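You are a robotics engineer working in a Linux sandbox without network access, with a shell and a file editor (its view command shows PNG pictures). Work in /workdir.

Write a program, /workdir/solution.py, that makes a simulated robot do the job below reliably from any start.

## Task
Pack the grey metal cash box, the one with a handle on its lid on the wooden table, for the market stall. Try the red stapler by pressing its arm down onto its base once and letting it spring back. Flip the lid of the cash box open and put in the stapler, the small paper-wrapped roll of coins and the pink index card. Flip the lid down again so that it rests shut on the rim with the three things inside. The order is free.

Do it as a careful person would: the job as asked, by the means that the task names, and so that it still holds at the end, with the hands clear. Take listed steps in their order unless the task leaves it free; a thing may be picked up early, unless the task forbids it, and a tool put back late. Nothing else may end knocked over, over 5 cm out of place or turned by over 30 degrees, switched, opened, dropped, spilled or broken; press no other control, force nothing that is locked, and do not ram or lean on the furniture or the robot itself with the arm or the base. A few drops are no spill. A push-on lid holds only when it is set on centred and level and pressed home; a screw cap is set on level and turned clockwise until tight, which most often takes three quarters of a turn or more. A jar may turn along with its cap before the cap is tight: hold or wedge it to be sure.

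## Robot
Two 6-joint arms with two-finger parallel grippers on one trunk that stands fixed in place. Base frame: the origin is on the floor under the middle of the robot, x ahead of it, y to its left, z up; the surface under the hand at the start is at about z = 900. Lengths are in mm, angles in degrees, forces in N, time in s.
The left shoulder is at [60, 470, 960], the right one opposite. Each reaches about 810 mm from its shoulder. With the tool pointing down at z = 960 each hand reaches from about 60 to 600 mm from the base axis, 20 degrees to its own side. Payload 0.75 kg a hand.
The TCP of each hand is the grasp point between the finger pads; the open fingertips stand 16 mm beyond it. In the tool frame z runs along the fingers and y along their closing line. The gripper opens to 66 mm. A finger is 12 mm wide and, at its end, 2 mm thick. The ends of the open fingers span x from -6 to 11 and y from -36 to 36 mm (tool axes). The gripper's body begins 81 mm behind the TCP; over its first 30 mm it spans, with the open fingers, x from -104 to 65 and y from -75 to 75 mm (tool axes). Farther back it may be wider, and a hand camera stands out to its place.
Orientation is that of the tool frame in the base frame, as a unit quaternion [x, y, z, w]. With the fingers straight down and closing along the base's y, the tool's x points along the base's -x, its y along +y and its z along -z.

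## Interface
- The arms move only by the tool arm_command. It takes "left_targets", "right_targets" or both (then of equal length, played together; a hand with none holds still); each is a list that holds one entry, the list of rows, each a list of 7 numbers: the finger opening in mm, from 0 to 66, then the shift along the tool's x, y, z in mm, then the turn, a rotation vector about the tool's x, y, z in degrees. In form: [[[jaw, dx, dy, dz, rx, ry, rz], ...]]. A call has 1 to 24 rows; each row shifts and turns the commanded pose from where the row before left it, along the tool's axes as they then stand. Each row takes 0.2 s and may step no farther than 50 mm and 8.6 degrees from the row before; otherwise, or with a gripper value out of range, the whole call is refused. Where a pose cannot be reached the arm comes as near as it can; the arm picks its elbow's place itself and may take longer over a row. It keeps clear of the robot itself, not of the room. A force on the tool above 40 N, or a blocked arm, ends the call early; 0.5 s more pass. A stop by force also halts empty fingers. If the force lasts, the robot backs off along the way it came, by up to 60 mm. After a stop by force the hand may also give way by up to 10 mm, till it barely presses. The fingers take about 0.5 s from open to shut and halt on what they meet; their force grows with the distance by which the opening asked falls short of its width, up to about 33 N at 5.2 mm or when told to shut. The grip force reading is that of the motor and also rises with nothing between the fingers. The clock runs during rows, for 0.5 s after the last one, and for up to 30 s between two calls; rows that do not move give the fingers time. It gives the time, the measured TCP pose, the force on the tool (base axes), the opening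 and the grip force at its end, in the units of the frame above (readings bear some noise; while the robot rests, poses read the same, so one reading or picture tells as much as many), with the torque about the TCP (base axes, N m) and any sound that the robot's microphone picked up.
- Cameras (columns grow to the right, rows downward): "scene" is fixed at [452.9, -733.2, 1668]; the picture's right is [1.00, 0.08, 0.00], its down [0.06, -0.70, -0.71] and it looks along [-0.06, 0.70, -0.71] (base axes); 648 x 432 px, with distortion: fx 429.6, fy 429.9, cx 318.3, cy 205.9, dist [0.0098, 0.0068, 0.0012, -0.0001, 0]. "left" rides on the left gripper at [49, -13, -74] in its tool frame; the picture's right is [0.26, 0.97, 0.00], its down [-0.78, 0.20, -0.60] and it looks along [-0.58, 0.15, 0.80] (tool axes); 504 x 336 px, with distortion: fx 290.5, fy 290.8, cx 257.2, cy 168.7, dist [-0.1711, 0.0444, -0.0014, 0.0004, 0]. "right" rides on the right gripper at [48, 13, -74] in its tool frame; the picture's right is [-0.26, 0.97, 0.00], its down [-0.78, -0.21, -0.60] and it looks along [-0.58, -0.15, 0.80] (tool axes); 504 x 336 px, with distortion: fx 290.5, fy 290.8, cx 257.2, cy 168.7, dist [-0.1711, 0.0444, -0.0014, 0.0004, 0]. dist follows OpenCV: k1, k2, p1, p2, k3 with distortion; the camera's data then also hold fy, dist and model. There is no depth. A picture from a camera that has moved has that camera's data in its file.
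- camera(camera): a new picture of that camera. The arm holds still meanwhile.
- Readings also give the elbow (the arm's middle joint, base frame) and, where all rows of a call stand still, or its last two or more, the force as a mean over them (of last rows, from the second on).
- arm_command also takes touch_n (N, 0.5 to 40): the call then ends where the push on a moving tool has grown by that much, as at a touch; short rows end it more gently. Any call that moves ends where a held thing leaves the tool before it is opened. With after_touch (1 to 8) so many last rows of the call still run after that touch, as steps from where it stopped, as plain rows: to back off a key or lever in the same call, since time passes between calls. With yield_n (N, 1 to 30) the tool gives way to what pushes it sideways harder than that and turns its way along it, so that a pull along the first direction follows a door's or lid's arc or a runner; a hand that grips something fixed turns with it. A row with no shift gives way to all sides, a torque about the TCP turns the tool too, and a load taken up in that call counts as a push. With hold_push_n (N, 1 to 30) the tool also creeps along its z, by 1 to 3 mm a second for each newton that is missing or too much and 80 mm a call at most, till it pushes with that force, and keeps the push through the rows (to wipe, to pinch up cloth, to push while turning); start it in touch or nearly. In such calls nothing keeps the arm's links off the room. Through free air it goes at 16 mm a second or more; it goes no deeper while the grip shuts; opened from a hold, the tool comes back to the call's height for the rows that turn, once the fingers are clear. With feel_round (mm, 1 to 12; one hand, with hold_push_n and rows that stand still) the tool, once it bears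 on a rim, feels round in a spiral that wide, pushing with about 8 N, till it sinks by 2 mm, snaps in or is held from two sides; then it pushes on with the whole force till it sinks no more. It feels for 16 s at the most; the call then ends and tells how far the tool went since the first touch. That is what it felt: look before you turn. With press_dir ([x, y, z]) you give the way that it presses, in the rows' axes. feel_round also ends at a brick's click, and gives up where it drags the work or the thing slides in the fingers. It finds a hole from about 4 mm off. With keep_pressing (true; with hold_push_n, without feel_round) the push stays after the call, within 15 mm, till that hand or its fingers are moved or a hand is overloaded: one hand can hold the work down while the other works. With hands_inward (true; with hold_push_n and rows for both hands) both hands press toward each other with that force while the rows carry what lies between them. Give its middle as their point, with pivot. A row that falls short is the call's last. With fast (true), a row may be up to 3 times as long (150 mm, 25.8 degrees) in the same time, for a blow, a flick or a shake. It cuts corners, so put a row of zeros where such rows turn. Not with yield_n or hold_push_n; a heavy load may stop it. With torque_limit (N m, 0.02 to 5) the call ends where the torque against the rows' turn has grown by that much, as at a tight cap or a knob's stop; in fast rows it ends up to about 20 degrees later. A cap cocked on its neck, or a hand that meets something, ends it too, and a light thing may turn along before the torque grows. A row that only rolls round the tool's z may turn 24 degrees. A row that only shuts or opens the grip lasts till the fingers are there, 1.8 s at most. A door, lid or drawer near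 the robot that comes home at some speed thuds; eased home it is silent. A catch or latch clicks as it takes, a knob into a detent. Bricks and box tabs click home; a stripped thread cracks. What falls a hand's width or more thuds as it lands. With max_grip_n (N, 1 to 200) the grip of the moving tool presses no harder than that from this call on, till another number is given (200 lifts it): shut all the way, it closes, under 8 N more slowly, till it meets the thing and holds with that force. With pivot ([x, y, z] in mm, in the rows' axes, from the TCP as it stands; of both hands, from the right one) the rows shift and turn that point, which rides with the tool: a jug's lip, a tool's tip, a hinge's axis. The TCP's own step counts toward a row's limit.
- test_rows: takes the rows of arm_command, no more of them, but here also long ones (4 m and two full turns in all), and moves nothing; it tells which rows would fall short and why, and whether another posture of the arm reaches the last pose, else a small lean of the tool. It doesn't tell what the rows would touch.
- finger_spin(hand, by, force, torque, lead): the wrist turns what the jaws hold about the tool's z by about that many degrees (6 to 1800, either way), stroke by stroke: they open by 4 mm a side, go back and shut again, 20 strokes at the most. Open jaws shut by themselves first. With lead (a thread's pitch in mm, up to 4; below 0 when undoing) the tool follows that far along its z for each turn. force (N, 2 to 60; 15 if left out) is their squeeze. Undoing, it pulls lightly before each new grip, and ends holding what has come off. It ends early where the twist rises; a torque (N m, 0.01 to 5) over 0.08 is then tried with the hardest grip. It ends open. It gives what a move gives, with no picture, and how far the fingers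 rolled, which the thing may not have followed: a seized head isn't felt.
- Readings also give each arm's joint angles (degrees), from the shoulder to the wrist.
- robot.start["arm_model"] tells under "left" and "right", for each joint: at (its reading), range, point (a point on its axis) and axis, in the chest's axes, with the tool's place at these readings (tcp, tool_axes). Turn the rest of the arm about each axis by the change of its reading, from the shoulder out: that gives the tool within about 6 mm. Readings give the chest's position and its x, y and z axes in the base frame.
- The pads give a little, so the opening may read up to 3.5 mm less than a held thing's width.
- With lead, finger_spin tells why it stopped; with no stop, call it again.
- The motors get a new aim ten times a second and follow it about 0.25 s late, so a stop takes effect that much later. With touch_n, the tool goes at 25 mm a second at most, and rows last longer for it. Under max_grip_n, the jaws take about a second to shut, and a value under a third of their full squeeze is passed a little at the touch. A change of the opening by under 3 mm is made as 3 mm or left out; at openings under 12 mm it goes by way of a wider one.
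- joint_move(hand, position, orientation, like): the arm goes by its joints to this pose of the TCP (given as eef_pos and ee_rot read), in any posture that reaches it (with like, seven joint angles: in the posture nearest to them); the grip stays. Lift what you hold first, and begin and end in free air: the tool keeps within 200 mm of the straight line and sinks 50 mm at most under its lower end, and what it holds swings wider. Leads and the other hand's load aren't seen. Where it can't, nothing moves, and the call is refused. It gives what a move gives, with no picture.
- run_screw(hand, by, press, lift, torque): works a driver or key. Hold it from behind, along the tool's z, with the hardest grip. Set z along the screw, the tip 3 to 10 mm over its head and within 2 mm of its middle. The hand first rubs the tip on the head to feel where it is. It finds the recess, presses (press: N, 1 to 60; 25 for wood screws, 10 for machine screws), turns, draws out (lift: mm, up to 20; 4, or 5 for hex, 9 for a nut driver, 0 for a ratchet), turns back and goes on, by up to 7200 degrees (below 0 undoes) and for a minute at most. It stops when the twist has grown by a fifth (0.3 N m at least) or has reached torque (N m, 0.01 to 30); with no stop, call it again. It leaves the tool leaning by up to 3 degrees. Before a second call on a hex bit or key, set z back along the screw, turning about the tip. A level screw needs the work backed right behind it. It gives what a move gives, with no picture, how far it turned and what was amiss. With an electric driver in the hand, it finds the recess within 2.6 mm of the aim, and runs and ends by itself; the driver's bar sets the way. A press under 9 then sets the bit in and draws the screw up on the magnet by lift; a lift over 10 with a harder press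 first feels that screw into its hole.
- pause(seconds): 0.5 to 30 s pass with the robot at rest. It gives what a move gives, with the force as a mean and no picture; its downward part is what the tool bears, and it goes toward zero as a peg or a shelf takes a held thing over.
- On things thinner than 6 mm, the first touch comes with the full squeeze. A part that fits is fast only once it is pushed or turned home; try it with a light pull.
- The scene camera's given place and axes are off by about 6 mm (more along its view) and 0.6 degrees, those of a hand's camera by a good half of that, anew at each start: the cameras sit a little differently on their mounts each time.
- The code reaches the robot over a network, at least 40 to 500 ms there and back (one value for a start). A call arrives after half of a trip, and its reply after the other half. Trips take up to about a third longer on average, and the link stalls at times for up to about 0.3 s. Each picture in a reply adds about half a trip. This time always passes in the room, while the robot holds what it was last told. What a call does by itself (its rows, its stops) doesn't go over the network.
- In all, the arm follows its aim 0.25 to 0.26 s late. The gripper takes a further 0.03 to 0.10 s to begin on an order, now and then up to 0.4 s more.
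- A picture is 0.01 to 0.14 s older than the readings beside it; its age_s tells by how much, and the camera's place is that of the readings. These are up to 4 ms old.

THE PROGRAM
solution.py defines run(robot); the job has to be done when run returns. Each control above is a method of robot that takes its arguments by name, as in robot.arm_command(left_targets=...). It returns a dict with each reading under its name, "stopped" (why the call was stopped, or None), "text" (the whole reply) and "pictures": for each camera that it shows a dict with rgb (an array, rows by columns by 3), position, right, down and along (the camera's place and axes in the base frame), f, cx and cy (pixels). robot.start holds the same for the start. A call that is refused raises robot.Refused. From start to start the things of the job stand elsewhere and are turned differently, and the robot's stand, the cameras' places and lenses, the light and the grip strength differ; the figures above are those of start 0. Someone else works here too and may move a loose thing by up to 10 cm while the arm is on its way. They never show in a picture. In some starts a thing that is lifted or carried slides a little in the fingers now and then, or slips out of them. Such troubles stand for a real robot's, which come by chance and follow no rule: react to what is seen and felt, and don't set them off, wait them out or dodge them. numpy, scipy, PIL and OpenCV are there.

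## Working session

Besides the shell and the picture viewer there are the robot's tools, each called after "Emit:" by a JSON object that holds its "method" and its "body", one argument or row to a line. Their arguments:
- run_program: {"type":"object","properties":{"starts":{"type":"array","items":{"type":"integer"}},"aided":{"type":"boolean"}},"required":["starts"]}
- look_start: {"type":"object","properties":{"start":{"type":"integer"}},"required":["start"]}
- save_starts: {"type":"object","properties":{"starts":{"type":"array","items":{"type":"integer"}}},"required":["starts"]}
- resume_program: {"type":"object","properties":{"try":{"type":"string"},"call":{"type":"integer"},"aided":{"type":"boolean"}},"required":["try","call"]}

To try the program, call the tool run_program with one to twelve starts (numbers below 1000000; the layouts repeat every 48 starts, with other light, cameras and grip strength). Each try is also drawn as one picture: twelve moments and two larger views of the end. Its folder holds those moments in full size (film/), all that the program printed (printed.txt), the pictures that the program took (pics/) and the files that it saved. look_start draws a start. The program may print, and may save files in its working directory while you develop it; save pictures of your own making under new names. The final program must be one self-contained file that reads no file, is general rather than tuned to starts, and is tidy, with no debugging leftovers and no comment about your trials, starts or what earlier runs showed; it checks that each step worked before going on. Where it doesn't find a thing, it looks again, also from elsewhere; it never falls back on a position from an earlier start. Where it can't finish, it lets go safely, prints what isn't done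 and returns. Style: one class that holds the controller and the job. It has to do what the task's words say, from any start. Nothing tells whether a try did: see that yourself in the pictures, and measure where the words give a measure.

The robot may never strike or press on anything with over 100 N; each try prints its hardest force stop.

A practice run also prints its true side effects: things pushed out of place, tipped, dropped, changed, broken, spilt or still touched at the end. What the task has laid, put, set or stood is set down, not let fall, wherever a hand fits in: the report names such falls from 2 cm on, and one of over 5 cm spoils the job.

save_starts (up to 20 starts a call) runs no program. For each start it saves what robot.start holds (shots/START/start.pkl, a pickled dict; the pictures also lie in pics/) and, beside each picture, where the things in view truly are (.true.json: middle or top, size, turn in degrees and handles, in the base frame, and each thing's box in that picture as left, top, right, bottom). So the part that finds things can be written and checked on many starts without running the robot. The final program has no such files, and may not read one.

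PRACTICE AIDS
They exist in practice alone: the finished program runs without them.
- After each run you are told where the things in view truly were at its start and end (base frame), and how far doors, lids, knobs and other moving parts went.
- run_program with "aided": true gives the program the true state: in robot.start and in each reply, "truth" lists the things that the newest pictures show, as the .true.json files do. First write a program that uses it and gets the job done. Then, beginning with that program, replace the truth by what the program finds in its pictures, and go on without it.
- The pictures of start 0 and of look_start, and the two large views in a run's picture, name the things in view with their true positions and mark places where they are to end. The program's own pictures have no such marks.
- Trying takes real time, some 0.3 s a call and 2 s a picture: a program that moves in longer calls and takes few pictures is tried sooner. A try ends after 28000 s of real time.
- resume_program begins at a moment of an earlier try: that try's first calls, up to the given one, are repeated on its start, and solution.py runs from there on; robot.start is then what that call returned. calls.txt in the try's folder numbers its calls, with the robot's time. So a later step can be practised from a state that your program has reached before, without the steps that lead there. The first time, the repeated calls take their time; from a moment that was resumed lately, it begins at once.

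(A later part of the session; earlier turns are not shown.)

```bash
cd /workdir && cat parts/g_room.py parts/h_look.py
```

```text
    # -------------------------------------------------------------- planning
    # A recipe turns a batch of trial values into slacks and a dislike. A slack under 0
    # rules a trial out; from 1 on it is comfortable.

    def blocks(self, lid, without=()):
        """Boxes that the arms keep clear of: name, pose and half sizes."""
        near, far = (self.edge, self.edge) if self.edge else (280, 400)
        fixed = [("table", (near, 1400), (-1200, 1200), (400, TABLE)),
                 ("stand", (-500, 195), (-700, 700), (400, 835)),
                 ("tray", (near + 190, 1400), (self.tray_side, 1200), (400, TABLE + 28)),
                 ("scales", (near + 20, 1400), (-1200, self.right_end), (400, TABLE + 22)),
                 ("binder", (near + 385, 1400), (self.tray_side, 1200), (400, 1800)),
                 ("wall", (near + (500 if self.things[PRESS].found else 385), 1400), (-1200, 1200), (400, 1800)),
                 ("shelves", (near + 150, 1400), (self.left_end, 1200), (400, 2000))]
        fixed += [("arm base", (0, 120), (y - 60, y + 60), (400, 1010)) for y in (470, -470)]
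        if not self.edge:
            fixed.append(("unseen", (near, 1400), (-1200, 1200), (400, TABLE + 150)))
        blocks = [(name, shift(*np.mean(spans, 1)), np.ptp(spans, axis=1) / 2) for name, *spans in fixed]
        for name, thing in self.things.items():
            if thing.found and name not in without:
                pose = self.pose_of(name)
                blocks += [(name, pose @ shift(*middle), half) for middle, half in thing.blocks]
                if name == BOX:
                    blocks.append(("floor", pose, (119, 78, BOX_FLOOR)))
                    blocks += [(other, pose @ inside @ shift(*middle), half)
                               for other, inside in self.packed.items() for middle, half in self.things[other].blocks]
                    pose = pose @ hinged(lid)
                    blocks += [("lid", pose @ shift(*middle), half) for middle, half in LID_BLOCKS]
        return [block for block in blocks if block[0] not in without]

    @contextmanager
    def supposing(self, place):
        """Plan as if the box stood at another place."""
        true_place, self.state[self.slots[BOX]] = self.place_of(BOX), place
        try:
            yield
        finally:
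            self.state[self.slots[BOX]] = true_place

    def load_balls(self, arm):
        """The balls of what the arm carries, in the tool's frame."""
        if arm.load is None:
            return np.zeros((0, 4))
        balls = self.things[arm.load].balls
        return np.c_[apply(arm.grip, balls[:, :3]), balls[:, 3]]

    @staticmethod
    def distances(points, pose, half):
        """How far points lie outside a box (below 0: inside)."""
        to_box = inverse(pose).astype(np.float32)
        local = to_box[:3, :3] @ points.reshape(-1, 3).T
        local += to_box[:3, 3:]
        np.abs(local, out=local)
        local -= np.float32(half)[:, None]
        inside = np.minimum(local.max(0), 0)
        np.maximum(local, 0, out=local)
        return (inside + np.sqrt(np.einsum("ij,ij->j", local, local))).reshape(points.shape[:-1])

    def gaps(self, arm, joints, jaw, blocks, touch=None, load=np.zeros((0, 4))):
        """The least room around the arm, beyond a margin that grows away from the fingertips.

        touch tells, by a block's name, up to how many mm from their tips the fingers may touch it.
        """
        balls = self.hand_balls(jaw)
        centres, radii = self.arm_balls(arm, joints, np.vstack([balls, load]))
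        depths = np.r_[TIP - balls[:, Z], np.full(len(radii) - len(balls), 300)]
        depths[len(balls):len(balls) + len(load)] = 45
        radii = radii + np.interp(depths, [0, 110, 300], [1, 5, 12])
        self.swept.append((centres, radii))
        trials = np.moveaxis(centres.astype(np.float32), (-2, -3), (0, 1)).reshape(len(radii), joints.shape[-2], -1, 3)
        trials, radii = np.ascontiguousarray(trials), np.float32(radii)[:, None]
        middles = trials.mean(2)
        reaches = np.sqrt(np.square(trials - middles[:, :, None]).sum(-1).max(2)) + radii
        rooms = np.full(trials.shape[:-1], AMPLE, np.float32)
        for name, pose, half in blocks:
            near = self.distances(middles, pose, half) < reaches + AMPLE
            near &= depths[:, None] >= (touch or {}).get(name, 0)
            rooms[near] = np.minimum(rooms[near], self.distances(trials[near], pose, half) - (radii * near)[near, None])
        return rooms.min(0).T.reshape(joints.shape[:-1])

    def slacks(self, arm, poses, jaw, blocks, touch=None):
        """Slacks of a run of tool poses: joint ranges, joint jumps and room."""
        joints = self.joints_for(arm, poses)
        inside = np.minimum(joints - JOINT_LOW, JOINT_HIGH - joints) / JOINT_EASE
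        jumps = (70 - abs(np.diff(joints, axis=-2))) / 25
        near = inside.min((-2, -1)) > -1
        room = np.full(len(joints), -2.0)
        if near.any():
            room[near] = self.gaps(arm, joints[near], jaw, blocks, touch).min(-1) / 10
        return [inside.min(-2), jumps.min((-2, -1), initial=1), room]

    def thing_slack(self, name, poses, blocks, margin=0.0):
        """Slack of the room around a thing that is moved through poses, apart from what it lies on."""
        balls = self.things[name].balls
        centres = apply(poses, balls[:, :3]).astype(np.float32)
        self.swept.append((centres, balls[:, 3] + margin))
        rooms = [(self.distances(centres, pose, half) - balls[:, 3] - margin).min((-2, -1))
                 for block, pose, half in blocks if block not in ("table", "floor", "stand", CARD)]
        return np.min(rooms + [np.full(centres.shape[:-3], 12)], 0) / 12

    def optimise(self, recipe, bounds, count=500):
        """Breed the best values within bounds. The plan also holds the balls that its motions sweep."""
        low, high = np.array(bounds, float).T
        values = self.random.uniform(low, high, (3 * count, len(low)))
        for spread in np.geomspace(0.3, 0.012, 7 + len(low)):
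            self.swept = []
            slacks, dislike = recipe(*values.T)
            slacks = np.hstack([np.reshape(slack, (len(values), -1)) for slack in slacks])
            costs = (np.clip(1 - slacks, 0, 1) ** 2 + 8 * np.maximum(0.25 - slacks, 0) + 3 * (slacks < 0)).sum(1) + dislike
            order = np.argsort(costs)[:count // 20]
            plan = SimpleNamespace(values=values[order[0]], cost=costs[order[0]], slack=slacks[order[0]].min())
            values = np.repeat(values[order], 20, axis=0)
            changed, crossed = self.random.random((2, *values.shape)) < [[[min(3 / len(low), 0.5)]], [[0.15]]]
            changed[::20] = crossed[::20] = False
            values = np.where(crossed, self.random.permutation(values), values)
            values = np.clip(values + changed * self.random.normal(size=values.shape) * spread * (high - low), low, high)
        self.swept = []
        recipe(*plan.values[:, None])
        plan.swept = [np.c_[centres.reshape(-1, 3), np.resize(radii, centres.size // 3)] for centres, radii in self.swept]
        return plan

    def plans(self, recipe, bounds):
        """The best plan of each arm that has one, for a recipe that takes the arm first."""
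        plans = []
        for arm in self.arms.values():
            plans.append(self.optimise(partial(recipe, arm), bounds))
            plans[-1].arm = arm
        return [plan for plan in plans if plan.slack >= 0]

    @staticmethod
    def best(plans, complaint="there is no way"):
        plans = [plan for plan in plans if plan.slack >= 0]
        if not plans:
            raise Setback(complaint)
        return min(plans, key=lambda plan: plan.cost)

    @staticmethod
    def least_cost(plans):
        return min((plan.cost for plan in plans), default=np.inf)

    # --------------------------------------------------------------- looking

    def picture(self, name):
        return self.make_view(name, self.robot.camera(camera=name)["pictures"][name])

    def in_sight(self, view, cameras, points):
        """Which points a camera would show, neither behind an arm nor behind the things."""
        seen = apply(inverse(cameras), points)
        pixels = self.pixels(view, seen).reshape(-1, len(points), 2)
        shown = (self.sample(view.hidden, pixels, 1) < 0.1).reshape(seen.shape[:-1])
        for name, pose, half in self.blocks(self.lid):
            outside = self.distances(points, pose, half) > 10
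            if name == BOX or name == "lid" or name in self.things and outside.all():
                eyes = apply(inverse(pose), cameras[..., None, :3, 3])
                rays = apply(inverse(pose), points) - eyes + 1e-6
                hits = np.stack([(-np.array(half) - eyes) / rays, (half - eyes) / rays])
                enter, leave = hits.min(0).max(-1), hits.max(0).min(-1)
                shown &= (enter > leave) | (enter > 0.97) | (leave < 0)
        return shown

    def share_in_sight(self, view, name):
        return self.in_sight(view, self.camera_pose(view), self.spots(name)).mean()

    def plan_look(self, arm, points, distance, near=None, azimuths=(-180, 180), tilts=(0, 45)):
        """Joints for a picture of points, from about a distance and if possible close to given joints."""
        near = self.true_joints(arm) if near is None else near
        middle, blocks = points.mean(0), self.blocks(self.lid)
        mount = arm.sight.mount @ motion(self.state[self.slots[arm.name, "mount"]])

        def cameras(azimuth, tilt, roll, away, nod):
            return shift(*middle) @ aimed(azimuth, tilt, roll) @ shift(z=-away) @ turn(X, nod)

        def recipe(*values):
            tools = cameras(*values) @ inverse(mount)
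            missed = 1 - self.in_sight(arm.sight, cameras(*values), points).mean(-1)
            detour = np.square((self.joints_for(arm, tools) - near) / [40, 40, 40, 70, 70, 120]).sum(-1)
            return (self.slacks(arm, tools[:, None], OPEN, blocks),
                    8 * missed + 0.3 * detour + 3 * np.log(values[3] / distance) ** 2)

        bounds = [azimuths, tilts, (-270, 270), (0.7 * distance, 2.2 * distance), (-22, 8)]
        plan = self.optimise(recipe, bounds, 300)
        plan.arm, plan.joints = arm, self.joints_for(arm, cameras(*plan.values) @ inverse(mount))
        return plan

    def look(self, *plans):
        """Carry out the best of some planned looks."""
        plan = self.best(plans, "there is no place to look from")
        self.take_turn(plan.arm)
        self.set_jaw(plan.arm, OPEN)
        self.travel(plan.arm, plan.joints)
        return self.picture(plan.arm.name)

    def observe(self, view, wanted=None):
        """Bring the estimate up to date with a picture. Tells whether the wanted thing shows in it."""
        for key, slots in self.slots.items():
            drift = 1.0 if key in self.things else 0.04 if key[1] == "offset" else 0
            self.covariance[slots, slots] += (3 * drift if key == wanted else drift) ** 2
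        box = self.place_of(BOX)
        shown = wanted is not None and self.track(wanted, view, True)
        for name in (*PACKED, BOX):
            if name != wanted and self.things[name].found and self.share_in_sight(view, name) > 0.3:
                self.track(name, view)
        self.refine([view], self.thing_samples)
        self.follow_box(box)
        return shown

    def follow_box(self, expected):
        """Where someone else has moved the box, that is its place from then on."""
        jump = self.place_of(BOX) - expected
        if np.hypot(*jump[:2]) > 40:
            self.box_home = self.box_home + jump

    def values_at(self, view, points, colour):
        """A colour map's values at rows of points, masked where they are hidden."""
        pixels = self.pixels(view, apply(inverse(self.camera_pose(view)), points))
        return np.ma.array(self.sample(view.maps[colour], pixels), mask=self.sample(view.hidden, pixels, 1) > 0.1)

    def lid_shows_shut(self, view):
        """A shut lid is plain grey, and its handle is the one line on it."""
        xs, ys = np.arange(-104.0, 105, 2), np.arange(-68.0, 69)
        points = apply(self.pose_of(BOX), np.stack(np.broadcast_arrays(xs, ys[:, None], LID_TOP + 3.5), -1))
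        light = self.values_at(view, points, "light")
        lines = abs(light[6:-6] - (light[:-12] + light[12:]) / 2)
        handle, rest = lines[abs(ys[6:-6]) < 11][:, abs(xs) < 38].max(0), lines[:, abs(xs) > 60].max(0)
        if min(handle.count(), rest.count()) < 8:
            raise Setback("the top of the cash box is hidden")
        return np.ma.median(handle) > 1.5 * np.ma.median(rest) and self.values_at(view, points, "cool").mean() > 0.92

    def fit_with_lid(self, view, angle):
        """Suppose the lid at an angle, and tell how well the box then fits a picture."""
        self.lid = angle
        return self.match_grid(BOX, view, self.place_of(BOX), (129, 129), 3, np.linspace(-24, 24, 17))[1].max()

    def inspect(self, arm=None):
        """Look at the box from above, and see whether its lid is open. Gives the picture."""
        inside = [(x, y, z) for x in np.linspace(-100, 100, 7) for y, z in ((-50, 25), (0, 25), (50, 25), (0, 85))]
        points = np.vstack([apply(self.pose_of(BOX), np.array(inside)), self.spots(BOX)])
        lid = self.lid
        try:
            for distance in (340, 420, 290):
                self.lid = LID_OPEN
                view = self.look(*(self.plan_look(each, points, distance, tilts=(0, 30))
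                                   for each in ([arm] if arm else self.arms.values())))
                self.lid = max((0.0, LID_OPEN), key=partial(self.fit_with_lid, view))
                if (shown := self.observe(view, BOX)) and self.lid_shows_shut(view) == (self.lid == 0):
                    lid = self.lid
                    break
        finally:
            self.lid = lid
        if not shown:
            self.rediscover(BOX)
            raise Setback("the cash box was not where it had been")
        return view

    def find(self, arm, name, near=None):
        """Have a close look at a thing, and search for it if it is gone. Gives the picture."""
        if self.things[name].found:
            for distance in (340, 420) if name == BOX else (190, 330):
                view = self.look(self.plan_look(arm, self.spots(name), distance, near))
                if self.observe(view, name):
                    return view
        self.rediscover(name)
        raise Setback(f"the {name} was not where it had been")

    def check_unmoved(self, name, planned):
        if abs(self.place_of(name) - planned).max() > 15:
            raise Setback(f"the {name} has been moved")

    def check_in_place(self, view, name):
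        """See that a thing has stayed where it was, in a picture that may take in only a part of it."""
        planned = self.place_of(name)
        shown = self.observe(view, name if name != BOX and self.share_in_sight(view, name) > 0.8 else None)
        self.check_unmoved(name, planned)
        if not shown and name != BOX:
            probes = np.array(self.things[name].probes)
            seen = self.in_sight(view, self.camera_pose(view), apply(self.pose_of(name), probes[:, :3]))
            share = np.average(seen, weights=probes[:, 3].clip(0))
            score = self.match_grid(name, view, self.place_of(name), (9, 9), 1.5, np.arange(-6, 7, 3))[1].max()
            if share > 0.15 and score < 0.4 * share:
                raise Setback(f"the {name} does not show where it was")

    def prepare(self, arm, name, poses):
        """Look at a thing, go to the first of the poses that a function gives, and look again. Gives the poses."""
        planned = self.place_of(name)
        self.find(arm, name, self.joints_for(arm, poses()[0]))
        self.check_unmoved(name, planned)
        self.travel(arm, self.joints_for(arm, poses()[0]))
        self.settle(arm)
        self.check_in_place(self.picture(arm.name), name)
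        return poses()

    def scan(self):
        """Pictures of the whole front of the table, from somewhat different places each time."""
        for hand, middles in (("left", (310, 90)), ("right", (-420, -230, -40))):
            for middle in middles:
                points = np.array([(x, middle + y, TABLE + 20) for x in np.linspace(290, 690 - abs(middle) / 3, 6)
                                   for y in np.linspace(-170, 170, 6)])
                yield self.look(self.plan_look(self.arms[hand], points + self.random.normal(0, 10, 3), 380, tilts=(0, 35)))

    def locate(self, name, views):
        self.discover(name, views)
        for view in views if self.things[name].found else []:
            self.track(name, view)

    def rediscover(self, name):
        self.things[name].found = False
        views, expected = [], self.place_of(name)
        for view in self.scan():
            self.observe(view)
            views.append(view)
        views.append(self.picture("scene"))
        self.locate(name, views)
        if not self.things[name].found:
            raise Setback(f"the {name} is nowhere to be seen")
        if name == STAPLER:
            self.find_nose(views)
        if name == BOX:
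            self.follow_box(expected)

    def red_within(self, view):
        """By how many pixels the stapler's outline in a picture is more than half red."""
        pose = inverse(self.camera_pose(view)) @ self.pose_of(STAPLER)
        outline, mask = self.outline_of(view, pose, self.things[STAPLER].parts[0], 2), np.zeros_like(view.hidden)
        if outline is not None:
            cv2.fillPoly(mask, [np.round(16 * outline[1]).astype(np.int32)], 1.0, shift=4)
        return (mask * (view.maps["red"] - 0.5) * (1 - view.hidden)).sum()

    def find_nose(self, views):
        """Fit the stapler to pictures both ways round, and keep the way that fills its outlines better."""
        state, covariance, states, fills = self.state, self.covariance, [], []
        for spin in (0, 180):
            self.state, self.covariance = state.copy(), covariance.copy()
            self.believe(STAPLER, self.place_of(STAPLER) + [0, 0, spin], 5)
            self.refine(views, self.thing_samples)
            states.append(self.state)
            fills.append([self.red_within(view) for view in views])
        gain = np.diff(fills, axis=0) / (np.abs(fills).sum(0) + 50)
        self.state, self.covariance = states[int(gain.sum() > 0)], covariance

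    def edge_rises(self, view, xs, ys):
        """How plainly the table's wood begins at each x. From in front, the board's lower edge is what shows."""
        eye = self.camera_pose(view)[:3, 3]
        xs = np.arange(xs[0] - 3, xs[-1] + 20.5)
        pixels = self.level_pixels(view, xs - BOARD * np.maximum(xs - eye[X], 0) / (eye[Z] - TABLE + BOARD), ys, TABLE)
        light, clear = self.sample(view.maps["light"], pixels), self.sample(view.hidden, pixels, 1) < 0.1
        colour = np.max([self.sample(view.maps[name], pixels) for name in ("pink", "red", "orange", "grey")], 0)
        wood = clear & (light > -0.3) & (light < 0.6) & (colour < 0.4)
        usable = [clear[i] & wood[i + 6:i + 24].all(0) for i in range(len(xs) - 23)]
        return np.array([max(np.percentile((light[i + 6] - light[i])[columns], 40), 0) if columns.sum() > 12 else 0
                         for i, columns in enumerate(usable)])

    def measure_edge(self, views, xs, ys):
        """Find the table's front edge within a range, where the pictures agree on it."""
        rises = sum(np.tanh(self.edge_rises(view, xs, ys)) for view in views)
        peak = np.convolve(rises, np.ones(7), "same").argmax()
        if rises[peak] < 0.1:
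            raise Setback("the table's edge does not show")
        self.edge = np.average(xs, weights=rises ** 2 * (abs(xs - xs[peak]) < 7))

    def measure_tray(self, views):
        """Find how far to the left of the box the bare table goes, up to the next machine's tray."""
        nearest = apply(self.pose_of(BOX), self.things[BOX].parts[0])[:, Y].max() + 25
        xs, ys = self.edge + np.arange(215.0, 330, 5), nearest + np.arange(0.0, 120, 2)
        bare = np.zeros(len(ys), bool)
        for view in views:
            pixels = self.level_pixels(view, xs, ys, TABLE)
            bare |= (self.sample(np.maximum(view.maps["cool"], view.hidden), pixels, 1) < 0.3).mean(0) > 0.7
        self.tray_side = ys[bare].max(initial=nearest)

    def front_vote(self, view):
        """Above 0 if the box's y points to its front: the seam has the lip in its middle there, and no hinges."""
        eye = (inverse(self.pose_of(BOX)) @ self.camera_pose(view))[:3, 3]
        side, elevation = np.sign(eye[Y]), bearing(eye[Z] - HINGE_Z, abs(eye[Y]) + HINGE_Y)
        strip = self.pose_of(BOX) @ turn(Z, 90 - 90 * side) @ shift(0, -HINGE_Y, HINGE_Z + 1) @ turn(X, elevation)
        xs, zs = np.arange(-106.0, 107, 2), np.arange(-7.0, 8)
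        light = self.values_at(view, apply(strip, np.stack(np.broadcast_arrays(xs, 0, zs[:, None]), -1)), "light")
        if elevation > 76 or light.count() < 0.75 * light.size:
            return 0.0
        light = light - light.mean(0)
        unlike = abs(light - np.ma.median(light, 1)[:, None]).mean(0)
        lip, hinges = np.ma.median(unlike[abs(xs) < 31]), np.ma.median(unlike[abs(abs(xs) - 69) < 17])
        return side * (lip - hinges) / (lip + hinges + 1e-6)

    def find_front(self, views):
        """Turn the box's frame so that its y points to the side with the lip."""
        for _ in range(4):
            votes = sum(map(self.front_vote, views))
            if abs(votes) > 0.9:
                self.state[self.slots[BOX][2]] += 180 * (votes < 0)
                return
            yaw = self.place_of(BOX)[2]
            wall = np.array([(x, 88, z) for x in np.linspace(-105, 105, 7) for z in (44, 64)])
            views = views + [self.look(*(
                self.plan_look(arm, apply(self.pose_of(BOX), wall * [1, side, 1]), 300, None,
                               (yaw - 90 * side - 35, yaw - 90 * side + 35), (35, 65))
                for arm in self.arms.values() for side in (1, -1)))]
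            self.observe(views[-1], BOX)
        raise Setback("the front of the cash box cannot be told from its back")

    def survey(self):
        """Find the things and the table's edge, and the errors of the arms and cameras along with them."""
        views = [self.picture("scene"), *self.scan()]
        for arm in self.arms.values():
            self.fit_fingers(arm, views)
        for name in (CARD, STAPLER, COINS, BOX):
            self.locate(name, views)
        self.refine(views, self.thing_samples)
        if self.things[STAPLER].found:
            self.find_nose(views)
        if self.things[CARD].found:
            self.left_end = self.place_of(CARD)[Y] + 70
        self.measure_edge(views, np.arange(230.0, 450), np.arange(-450, self.left_end - 20, 4.0))
        self.discover(STAMP, views, 1)
        self.discover(PRESS, views, 3)
        if self.things[STAMP].found:
            self.right_end = min(self.place_of(STAMP)[Y] - 105, -440)
        if not self.things[BOX].found:
            raise Setback("the cash box is nowhere to be seen")
        self.measure_tray(views)
        self.find_front(views)
        self.box_home = self.place_of(BOX)
```

```bash
cd /workdir && cat parts/i_things.py parts/j_card.py
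```

```text
    # ------------------------------------------------------ stapler and coins

    def press_poses(self, *leaning):
        """Tool poses well over the stapler's nose, just over it, and with its arm down."""
        return self.pose_of(STAPLER) @ shift([52, 52, 54], 0, [90, 62, 38]) @ downward(*columns(*leaning)) @ tips()

    def plan_press(self):
        blocks = self.blocks(self.lid, [STAPLER])

        def recipe(arm, pitch, roll, flip):
            slacks = self.slacks(arm, self.press_poses(pitch, roll, flip), 14, blocks)
            return slacks, (pitch / 30) ** 2 + (roll / 25) ** 2

        return self.plans(recipe, [(-28, 28), (-24, 24), (0, 1)])

    def try_stapler(self):
        """Press the stapler's arm down step by step, till it is low and goes no further, and let it spring back."""
        if not self.things[STAPLER].found:
            self.rediscover(STAPLER)
        plans = self.plan_press()
        if not plans:
            self.set_aside(STAPLER)
        plan = self.best(plans or self.plan_press(), "the stapler cannot be pressed")
        arm = plan.arm
        over, on, down = self.prepare(arm, STAPLER, partial(self.press_poses, *plan.values))
        self.set_jaw(arm, 14)
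        self.glide(arm, on, 10)
        self.settle(arm)
        self.check_in_place(self.picture(arm.name), STAPLER)
        left, self.heard = np.inf, ""
        for depth in (8, 16, 22, 28, 34, 40, 46, 52, 58, 64):
            stopped = self.attempt(partial(self.glide, arm, shift(z=-depth) @ on, free=False))
            left, before = min(left, (self.tool(arm) - down)[Z, 3]), left
            self.pressed = "thud" in self.heard or -8 < left < 8 and (before - left < 0.8 or bool(stopped))
            if self.pressed or stopped or left < -8:
                break
        if self.pressed and not stopped:
            self.attempt(partial(self.glide, arm, shift(z=-depth - 3) @ on, free=False))
        self.glide(arm, over, 10, False)
        if not self.pressed:
            self.rediscover(STAPLER)
            raise Setback("the stapler's arm did not go down onto its base")

    @staticmethod
    def grasp(name, along, pitch, roll, flip):
        """The tool's pose in the frame of the stapler or the coin roll."""
        height, depth = (43, 21) if name == STAPLER else (12.5, 8 - abs(roll) / 6)
        return shift(along, 0, height) @ downward(pitch, roll, flip) @ tips(-depth)

    @staticmethod
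    def awkwardness(along, pitch, roll, _):
        return (along / 20) ** 2 + (pitch / 55) ** 2 + (roll / 35) ** 2

    def handling_slacks(self, arm, name, pose, grasp, blocks, taking):
        """Slacks of taking a thing up from a pose, or of setting it down there."""
        tool = pose @ grasp
        poses = stacked(shift(z=LIFT) @ tool, shift(z=LIFT / 2) @ tool, tool, tool @ shift(z=-25),
                        tool @ shift(z=-BACK_OFF))
        jaw = GRIPS[name].taking if taking else GRIPS[name].leaving
        slacks = self.slacks(arm, poses, jaw, blocks, touch=dict.fromkeys(("table", "floor", CARD), 22))
        return slacks if taking else slacks + [self.thing_slack(name, stacked(pose, shift(z=LIFT) @ pose), blocks)]

    def in_box(self, x, y, yaw):
        return self.pose_of(BOX) @ shift(x, y, BOX_FLOOR) @ turn(Z, yaw)

    def later_blocks(self, name):
        """What a thing will be taken among, with the lid open. Opening it may push the box back a little."""
        blocks, recoil = self.blocks(LID_OPEN, [name]), shift(*-RECOIL * self.pose_of(BOX)[:3, Y])
        return blocks + [(block, recoil @ pose, half) for block, pose, half in blocks
                         if block in (BOX, "lid") and not self.lid]

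    def plan_packing(self, name, take=True, reserved=()):
        """Plans to take the stapler or the coin roll and to put it into the open box, if possible off some balls."""
        blocks, later = self.blocks(LID_OPEN, [name]), self.later_blocks(name)

        def recipe(arm, x, y, yaw, *values):
            spot, grasp = self.in_box(x, y, yaw), self.grasp(name, *values)
            slacks = self.handling_slacks(arm, name, spot, grasp, blocks, False)
            if take:
                slacks += self.handling_slacks(arm, name, self.pose_of(name), grasp, later, True)
            return slacks, self.awkwardness(*values) + np.maximum(8 - self.room_among(name, spot, reserved), 0) / 6

        return self.plans(recipe, [(-95, 95), (-55, 55), (-200, 200)] + GRIPS[name].bounds)

    def plan_taking(self, name):
        blocks = self.blocks(self.lid, [name])

        def recipe(arm, *values):
            return self.handling_slacks(arm, name, self.pose_of(name), self.grasp(name, *values), blocks, True), 0

        return self.plans(recipe, GRIPS[name].bounds)

    def room_among(self, name, pose, balls):
        """The least room between a thing at a pose and some balls."""
        middle, half = self.things[name].blocks[0]
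        balls = np.vstack([np.zeros((0, 4)), *balls])
        balls = balls[balls[:, Z] - balls[:, 3] < TABLE + 2 * half[Z] + AMPLE]
        room = self.distances(apply(inverse(pose), balls[:, :3]), shift(*middle), half) - balls[:, 3]
        return room.min(-1, initial=2 * AMPLE)

    def plan_staging(self, name, next_arm, next_bounds, next_blocks, avoid):
        """Plans to set a thing down elsewhere: clear of some balls, and where a given arm can take it later."""
        blocks, balls = self.blocks(self.lid, [name]), self.things[name].balls

        def recipe(arm, x, y, yaw, *values):
            spot, grasp = lying(x, y, yaw), self.grasp(name, *values[:4])
            next_grasp = turn(Z, 180 * np.round(values[4])) @ self.grasp(name, *values[5:])
            slacks = self.handling_slacks(arm, name, self.pose_of(name), grasp, blocks, True)
            slacks += self.handling_slacks(arm, name, spot, grasp, blocks, False)
            slacks += self.handling_slacks(next_arm, name, spot, next_grasp, next_blocks, True)
            centres = apply(spot, balls[:, :3])
            rooms = [centres[..., X] - self.edge + 5, self.left_end - 30 - centres[..., Y],
                     self.distances(centres, self.pose_of(BOX), (125, 84, 80))]
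            slacks += [(room - balls[:, 3]).min(-1) / AMPLE for room in rooms]
            if self.things[CARD].found:
                room = self.distances(centres, self.pose_of(CARD), (63.5, 38, 60)) - balls[:, 3]
                slacks.append(np.maximum(room.min(-1) / AMPLE, 0))
            return slacks + [self.room_among(name, spot, avoid) / AMPLE - 0.3], self.awkwardness(*values[:4])

        spots = [(self.edge + 25, self.edge + 300), (self.right_end, self.left_end), (-200, 200)]
        return self.plans(recipe, spots + GRIPS[name].bounds + [(0, 1)] + next_bounds)

    def take(self, arm, name, poses):
        """Take a thing up. A function gives the tool's poses: before it, close to it, at it and lifted."""
        _, close, there, lifted = self.prepare(arm, name, poses)
        self.set_jaw(arm, GRIPS[name].taking)
        self.glide(arm, close)
        self.settle(arm)
        self.check_in_place(self.picture(arm.name), name)
        self.glide(arm, there, 8)
        self.grip(arm, name, GRIPS[name].widths)
        arm.load, arm.taken, self.things[name].found = name, there, False
        self.glide(arm, lifted, 12)
        if not self.holds(arm):
            raise Setback(f"the {name} has slipped from the fingers")

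    def holds(self, arm):
        return arm.width >= GRIPS[arm.load].widths[0]

    def put(self, arm, tool):
        """Carry the load to a pose of the tool, lower it till it rests and let go."""
        box = self.place_of(BOX)
        self.travel(arm, self.joints_for(arm, shift(z=LIFT) @ tool))
        self.observe(self.picture(arm.name))
        self.check_unmoved(BOX, box)
        self.sink(arm, tool, 8)
        if (self.tool(arm) - tool)[Z, 3] > 12:
            raise Setback(f"the {arm.load} has met something on its way down")
        self.let_go(arm)
        self.glide(arm, self.tool(arm) @ shift(z=-BACK_OFF), 12, False)

    def let_go(self, arm):
        name, arm.load = arm.load, None
        self.believe(name, place_in(self.tool(arm) @ arm.grip), 12)
        self.set_jaw(arm, GRIPS[name].leaving)

    def move_thing(self, name, plan, spot):
        """Carry out a plan for the stapler or the coin roll. A function gives the pose for its first values."""
        arm, grasp = plan.arm, self.grasp(name, *plan.values[3:7])

        def poses():
            tool = self.pose_of(name) @ grasp
            return tool @ shift(z=-BACK_OFF), tool @ shift(z=-25), tool, shift(z=LIFT) @ tool

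        arm.grip = inverse(grasp)
        self.take(arm, name, poses)
        self.put(arm, spot(*plan.values[:3]) @ grasp)

    def set_aside(self, name, avoid=(), stand=None):
        """Move a thing out of some balls' way, to where it can be packed from; if need be, by way of both arms."""
        with self.supposing(self.place_of(BOX) if stand is None else stand):
            packings, later = self.plan_packing(name, take=False), self.later_blocks(name)
        packer = self.best(packings, f"the {name} cannot be put into the box").arm

        def direct():
            for packing in packings:
                bounds = [(value, value) for value in packing.values[3:]]
                for plan in self.plan_staging(name, packing.arm, bounds, later, avoid):
                    plan.cost += packing.cost
                    yield plan

        plans = list(direct())
        if self.least_cost(plans) > 5:
            relay = self.plan_staging(name, packer, GRIPS[name].bounds, self.blocks(self.lid, [name]), ())
            if self.least_cost(relay) < self.least_cost(plans) - 4:
                self.restage(name, relay)
                plans = list(direct())
        self.restage(name, plans)

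    def restage(self, name, plans):
        plan = self.best(plans, f"there is no other place for the {name}")
        self.move_thing(name, plan, lying)
        self.find(plan.arm, name)

    def loose(self):
        """The things that still lie on the table and may be set aside."""
        return [name for name in (STAPLER, COINS) if self.things[name].found]

    def easiest(self, planner, complaint):
        """A planner's best plan; where the loose things make that much harder, the best one without them."""
        plans = planner(())
        if self.least_cost(plans) > 2.5 and self.loose():
            free = planner(self.loose())
            plans = free if self.least_cost(free) < self.least_cost(plans) - 1.5 else plans
        return self.best(plans, complaint)

    def in_the_way(self, swept):
        return [name for name in self.loose() if self.room_among(name, self.pose_of(name), swept) < 0]

    def clear_way(self, planner, complaint):
        """A planner's easiest plan, with the things set aside that are in its way."""
        plan = self.easiest(planner, complaint)
        for name in self.in_the_way(plan.swept):
            self.set_aside(name, plan.swept)
        return plan

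    def pack_thing(self, name):
        last = self.plan_packing(STAPLER) if name == COINS and STAPLER in self.loose() else []
        reserved = self.best(last).swept if last else ()
        plans = self.plan_packing(name, reserved=reserved)
        if not plans and not self.plan_taking(name):
            self.shut_lid()
            raise Setback(f"the open lid was in the way of the {name}")
        if not plans:
            self.set_aside(name)
            plans = self.plan_packing(name, reserved=reserved)
        self.move_thing(name, self.best(plans, f"the {name} cannot be brought into the box"), self.in_box)

    # ------------------------------------------------------------------- card
    # The card is slid part way over the table's edge, pinched there by its faces, and laid
    # into the box with its far edge first.

    def drag_poses(self, inside, y, *leaning):
        """Poses of the tool and of the card, from over where it lies to a place some way inside the table's edge."""
        x, start, yaw = self.place_of(CARD)
        y, *leaning = columns(y, *leaning)
        shares, heights = np.r_[0, np.linspace(0, 1, 6), 1], np.r_[50, np.ones(6), 50]
        x, y = x + shares * (self.edge + inside - x), start + shares * (y - start)
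        return lying(x + 12, y, 0, heights) @ aimed(*leaning) @ tips(), lying(x, y, yaw)

    def pinch_poses(self, card, out, aside, azimuth, dip, flip, inward):
        """Tool poses on the way to the card and away with it, and the tool's pose in the held card's frame."""
        point = shift(self.edge - out, card[..., Y, 3] + aside, TABLE + 0.5)
        pinch = shift(z=10) @ point @ sidelong(azimuth, dip, flip) @ tips()
        poses = stacked(pinch @ shift(z=-BACK_OFF), pinch @ shift(z=-25), pinch, shift(inward, 0, LIFT + 20) @ pinch)
        return poses, inverse(card) @ point @ sidelong(azimuth, 0, flip) @ tips()

    def pinch_slacks(self, arm, card, values, blocks):
        poses, grasp = self.pinch_poses(card, *values)
        point = apply(grasp @ inverse(tips()), np.zeros((1, 3)))[..., 0, :]
        inset = np.minimum(63.5 - abs(point[..., X]), 38 - abs(point[..., Y]))
        fingers = self.hand_balls(GRIPS[CARD].taking)
        centres = apply(inverse(card) @ poses[..., 2, :, :], fingers[:, :3])
        room = (self.distances(centres, np.eye(4), (63.5, 38, 1)) - fingers[:, 3]).min(-1)
        lever = np.cross(grasp[..., :3, Z], point)[..., Z]
        slacks = self.slacks(arm, poses, GRIPS[CARD].taking, blocks) + [(inset - 8) / 7, room / 6]
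        return slacks, (lever / 50) ** 2 + (1 - values[-1] / 45) ** 2 / 2, grasp

    @staticmethod
    def laying_poses(grasp, spot, dip):
        """Poses of the card, on its far edge at a spot, and of the tool: over it, there and backed off."""
        azimuth = bearing(grasp[..., Y, Z], grasp[..., X, Z])
        far = 63.5 * abs(grasp[..., X, Z]) + 38 * abs(grasp[..., Y, Z])
        edge = turn(Z, azimuth) @ shift(far)
        card = spot @ edge @ turn(Y, dip) @ inverse(edge)
        tool = card @ grasp
        return card, stacked(shift(z=LIFT) @ tool, tool, tool @ shift(z=-BACK_OFF))

    def laying_slacks(self, arm, grasp, spot, dip, blocks):
        card, poses = self.laying_poses(grasp, spot, dip)
        room = self.thing_slack(CARD, stacked(spot, card, shift(z=LIFT) @ card), blocks) + 0.25
        return self.slacks(arm, poses, GRIPS[CARD].leaving, blocks) + [room, (45 - (card - spot)[..., Z, 3]) / 15]

    def card_recipe(self, card, blocks, arm, *values):
        slacks, dislike, grasp = self.pinch_slacks(arm, card, values[:6], blocks)
        return slacks + self.laying_slacks(arm, grasp, self.in_box(*values[6:9]), values[9], blocks), dislike

    def plan_pinch(self, without):
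        """Plans to pinch the card where it lies and to lay it into the box."""
        blocks = self.blocks(LID_OPEN, [CARD, *without])
        return self.plans(partial(self.card_recipe, self.pose_of(CARD), blocks), PINCH + LAYING)

    def plan_drag(self, without):
        """Plans to slide the card to a place from which one of the arms can pack it."""
        blocks, (_, start, yaw) = self.blocks(LID_OPEN, [CARD, *without]), self.place_of(CARD)

        def way_slack(y):
            return self.thing_slack(CARD, self.drag_poses(CARD_INSIDE, y, 0, 0, 0)[1][..., 2:, :, :], blocks)

        def onward(arm, y, *values):
            slacks, dislike = self.card_recipe(lying(self.edge + CARD_INSIDE, y, yaw), blocks, arm, *values)
            return slacks + [way_slack(y)], dislike + abs(y - start) / 300

        def recipe(arm, azimuth, tilt, roll):
            poses = self.drag_poses(CARD_INSIDE, pinch.values[0], azimuth, tilt, roll)[0]
            return self.slacks(arm, poses, 0, blocks, touch={"table": 30}), (tilt / 25) ** 2

        pinches = self.plans(onward, [(start - 330, min(start + 60, self.left_end - 70))] + PINCH + LAYING)
        pinch = min(pinches, key=lambda plan: plan.cost, default=None)
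        plans = self.plans(recipe, [(-180, 180), (0, 30), (-200, 200)]) if pinch else []
        for plan in plans:
            plan.values, plan.cost = np.r_[pinch.values[0], plan.values], plan.cost + pinch.cost
            plan.swept += pinch.swept
        return plans

    def drag_card(self, plan, inside):
        """Slide the card with the fingertips, then see how it lies to the table's edge."""
        arm = plan.arm
        poses = self.prepare(arm, CARD, lambda: self.drag_poses(inside, *plan.values)[0])
        self.set_jaw(arm, 0)
        if not self.sink(arm, poses[1], 20, 5):
            raise Setback("the fingers did not meet the card")
        start, card = self.tool(arm), self.pose_of(CARD)
        pressing = shift(z=(self.tool_at(arm, arm.goal) - poses[1])[Z, 3])
        try:
            self.glide(arm, pressing @ poses[-2], 8, False)
        finally:
            self.believe(CARD, place_in(shift(*(self.tool(arm) - start)[:2, 3]) @ card), 12)
        self.glide(arm, shift(z=50) @ self.tool(arm), free=False)
        view = self.find(arm, CARD)
        xs, ys = np.round(self.edge) + np.arange(-10, 11.0), np.arange(self.place_of(CARD)[Y] - 200, self.left_end, 2.0)
        self.attempt(partial(self.measure_edge, [view], xs, ys))

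    def pack_card(self):
        if self.place_of(CARD)[X] > self.edge + CARD_INSIDE + 8 or not self.plan_pinch(self.loose()):
            plan = self.clear_way(self.plan_drag, "the card cannot be slid to a good place")
            self.drag_card(plan, CARD_INSIDE + 22)
            self.drag_card(plan, CARD_INSIDE)
        plan = self.clear_way(self.plan_pinch, "the card cannot be taken from where it lies")
        arm, (_, grasp) = plan.arm, self.pinch_poses(self.pose_of(CARD), *plan.values[:6])
        arm.grip = inverse(grasp)
        self.take(arm, CARD, lambda: self.pinch_poses(self.pose_of(CARD), *plan.values[:6])[0])
        self.put(arm, self.laying_poses(grasp, self.in_box(*plan.values[6:9]), plan.values[9])[1][1])

    def plan_laying_back(self, arm):
        """The tool's pose that lays the held card on the table, well inside its edge."""
        grasp, blocks = inverse(arm.grip), self.blocks(self.lid)

        def recipe(x, y, yaw, dip):
            return self.laying_slacks(arm, grasp, lying(x, y, yaw), dip, blocks), abs(y - arm.taken[Y, 3]) / 200

        bounds = [(self.edge + 50, self.edge + 110), (self.right_end, self.left_end - 70), (-200, 200), (24, 45)]
        x, y, yaw, dip = self.best([self.optimise(recipe, bounds)], "there is no place for the card").values
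        return self.laying_poses(grasp, lying(x, y, yaw), dip)[1][1]
```

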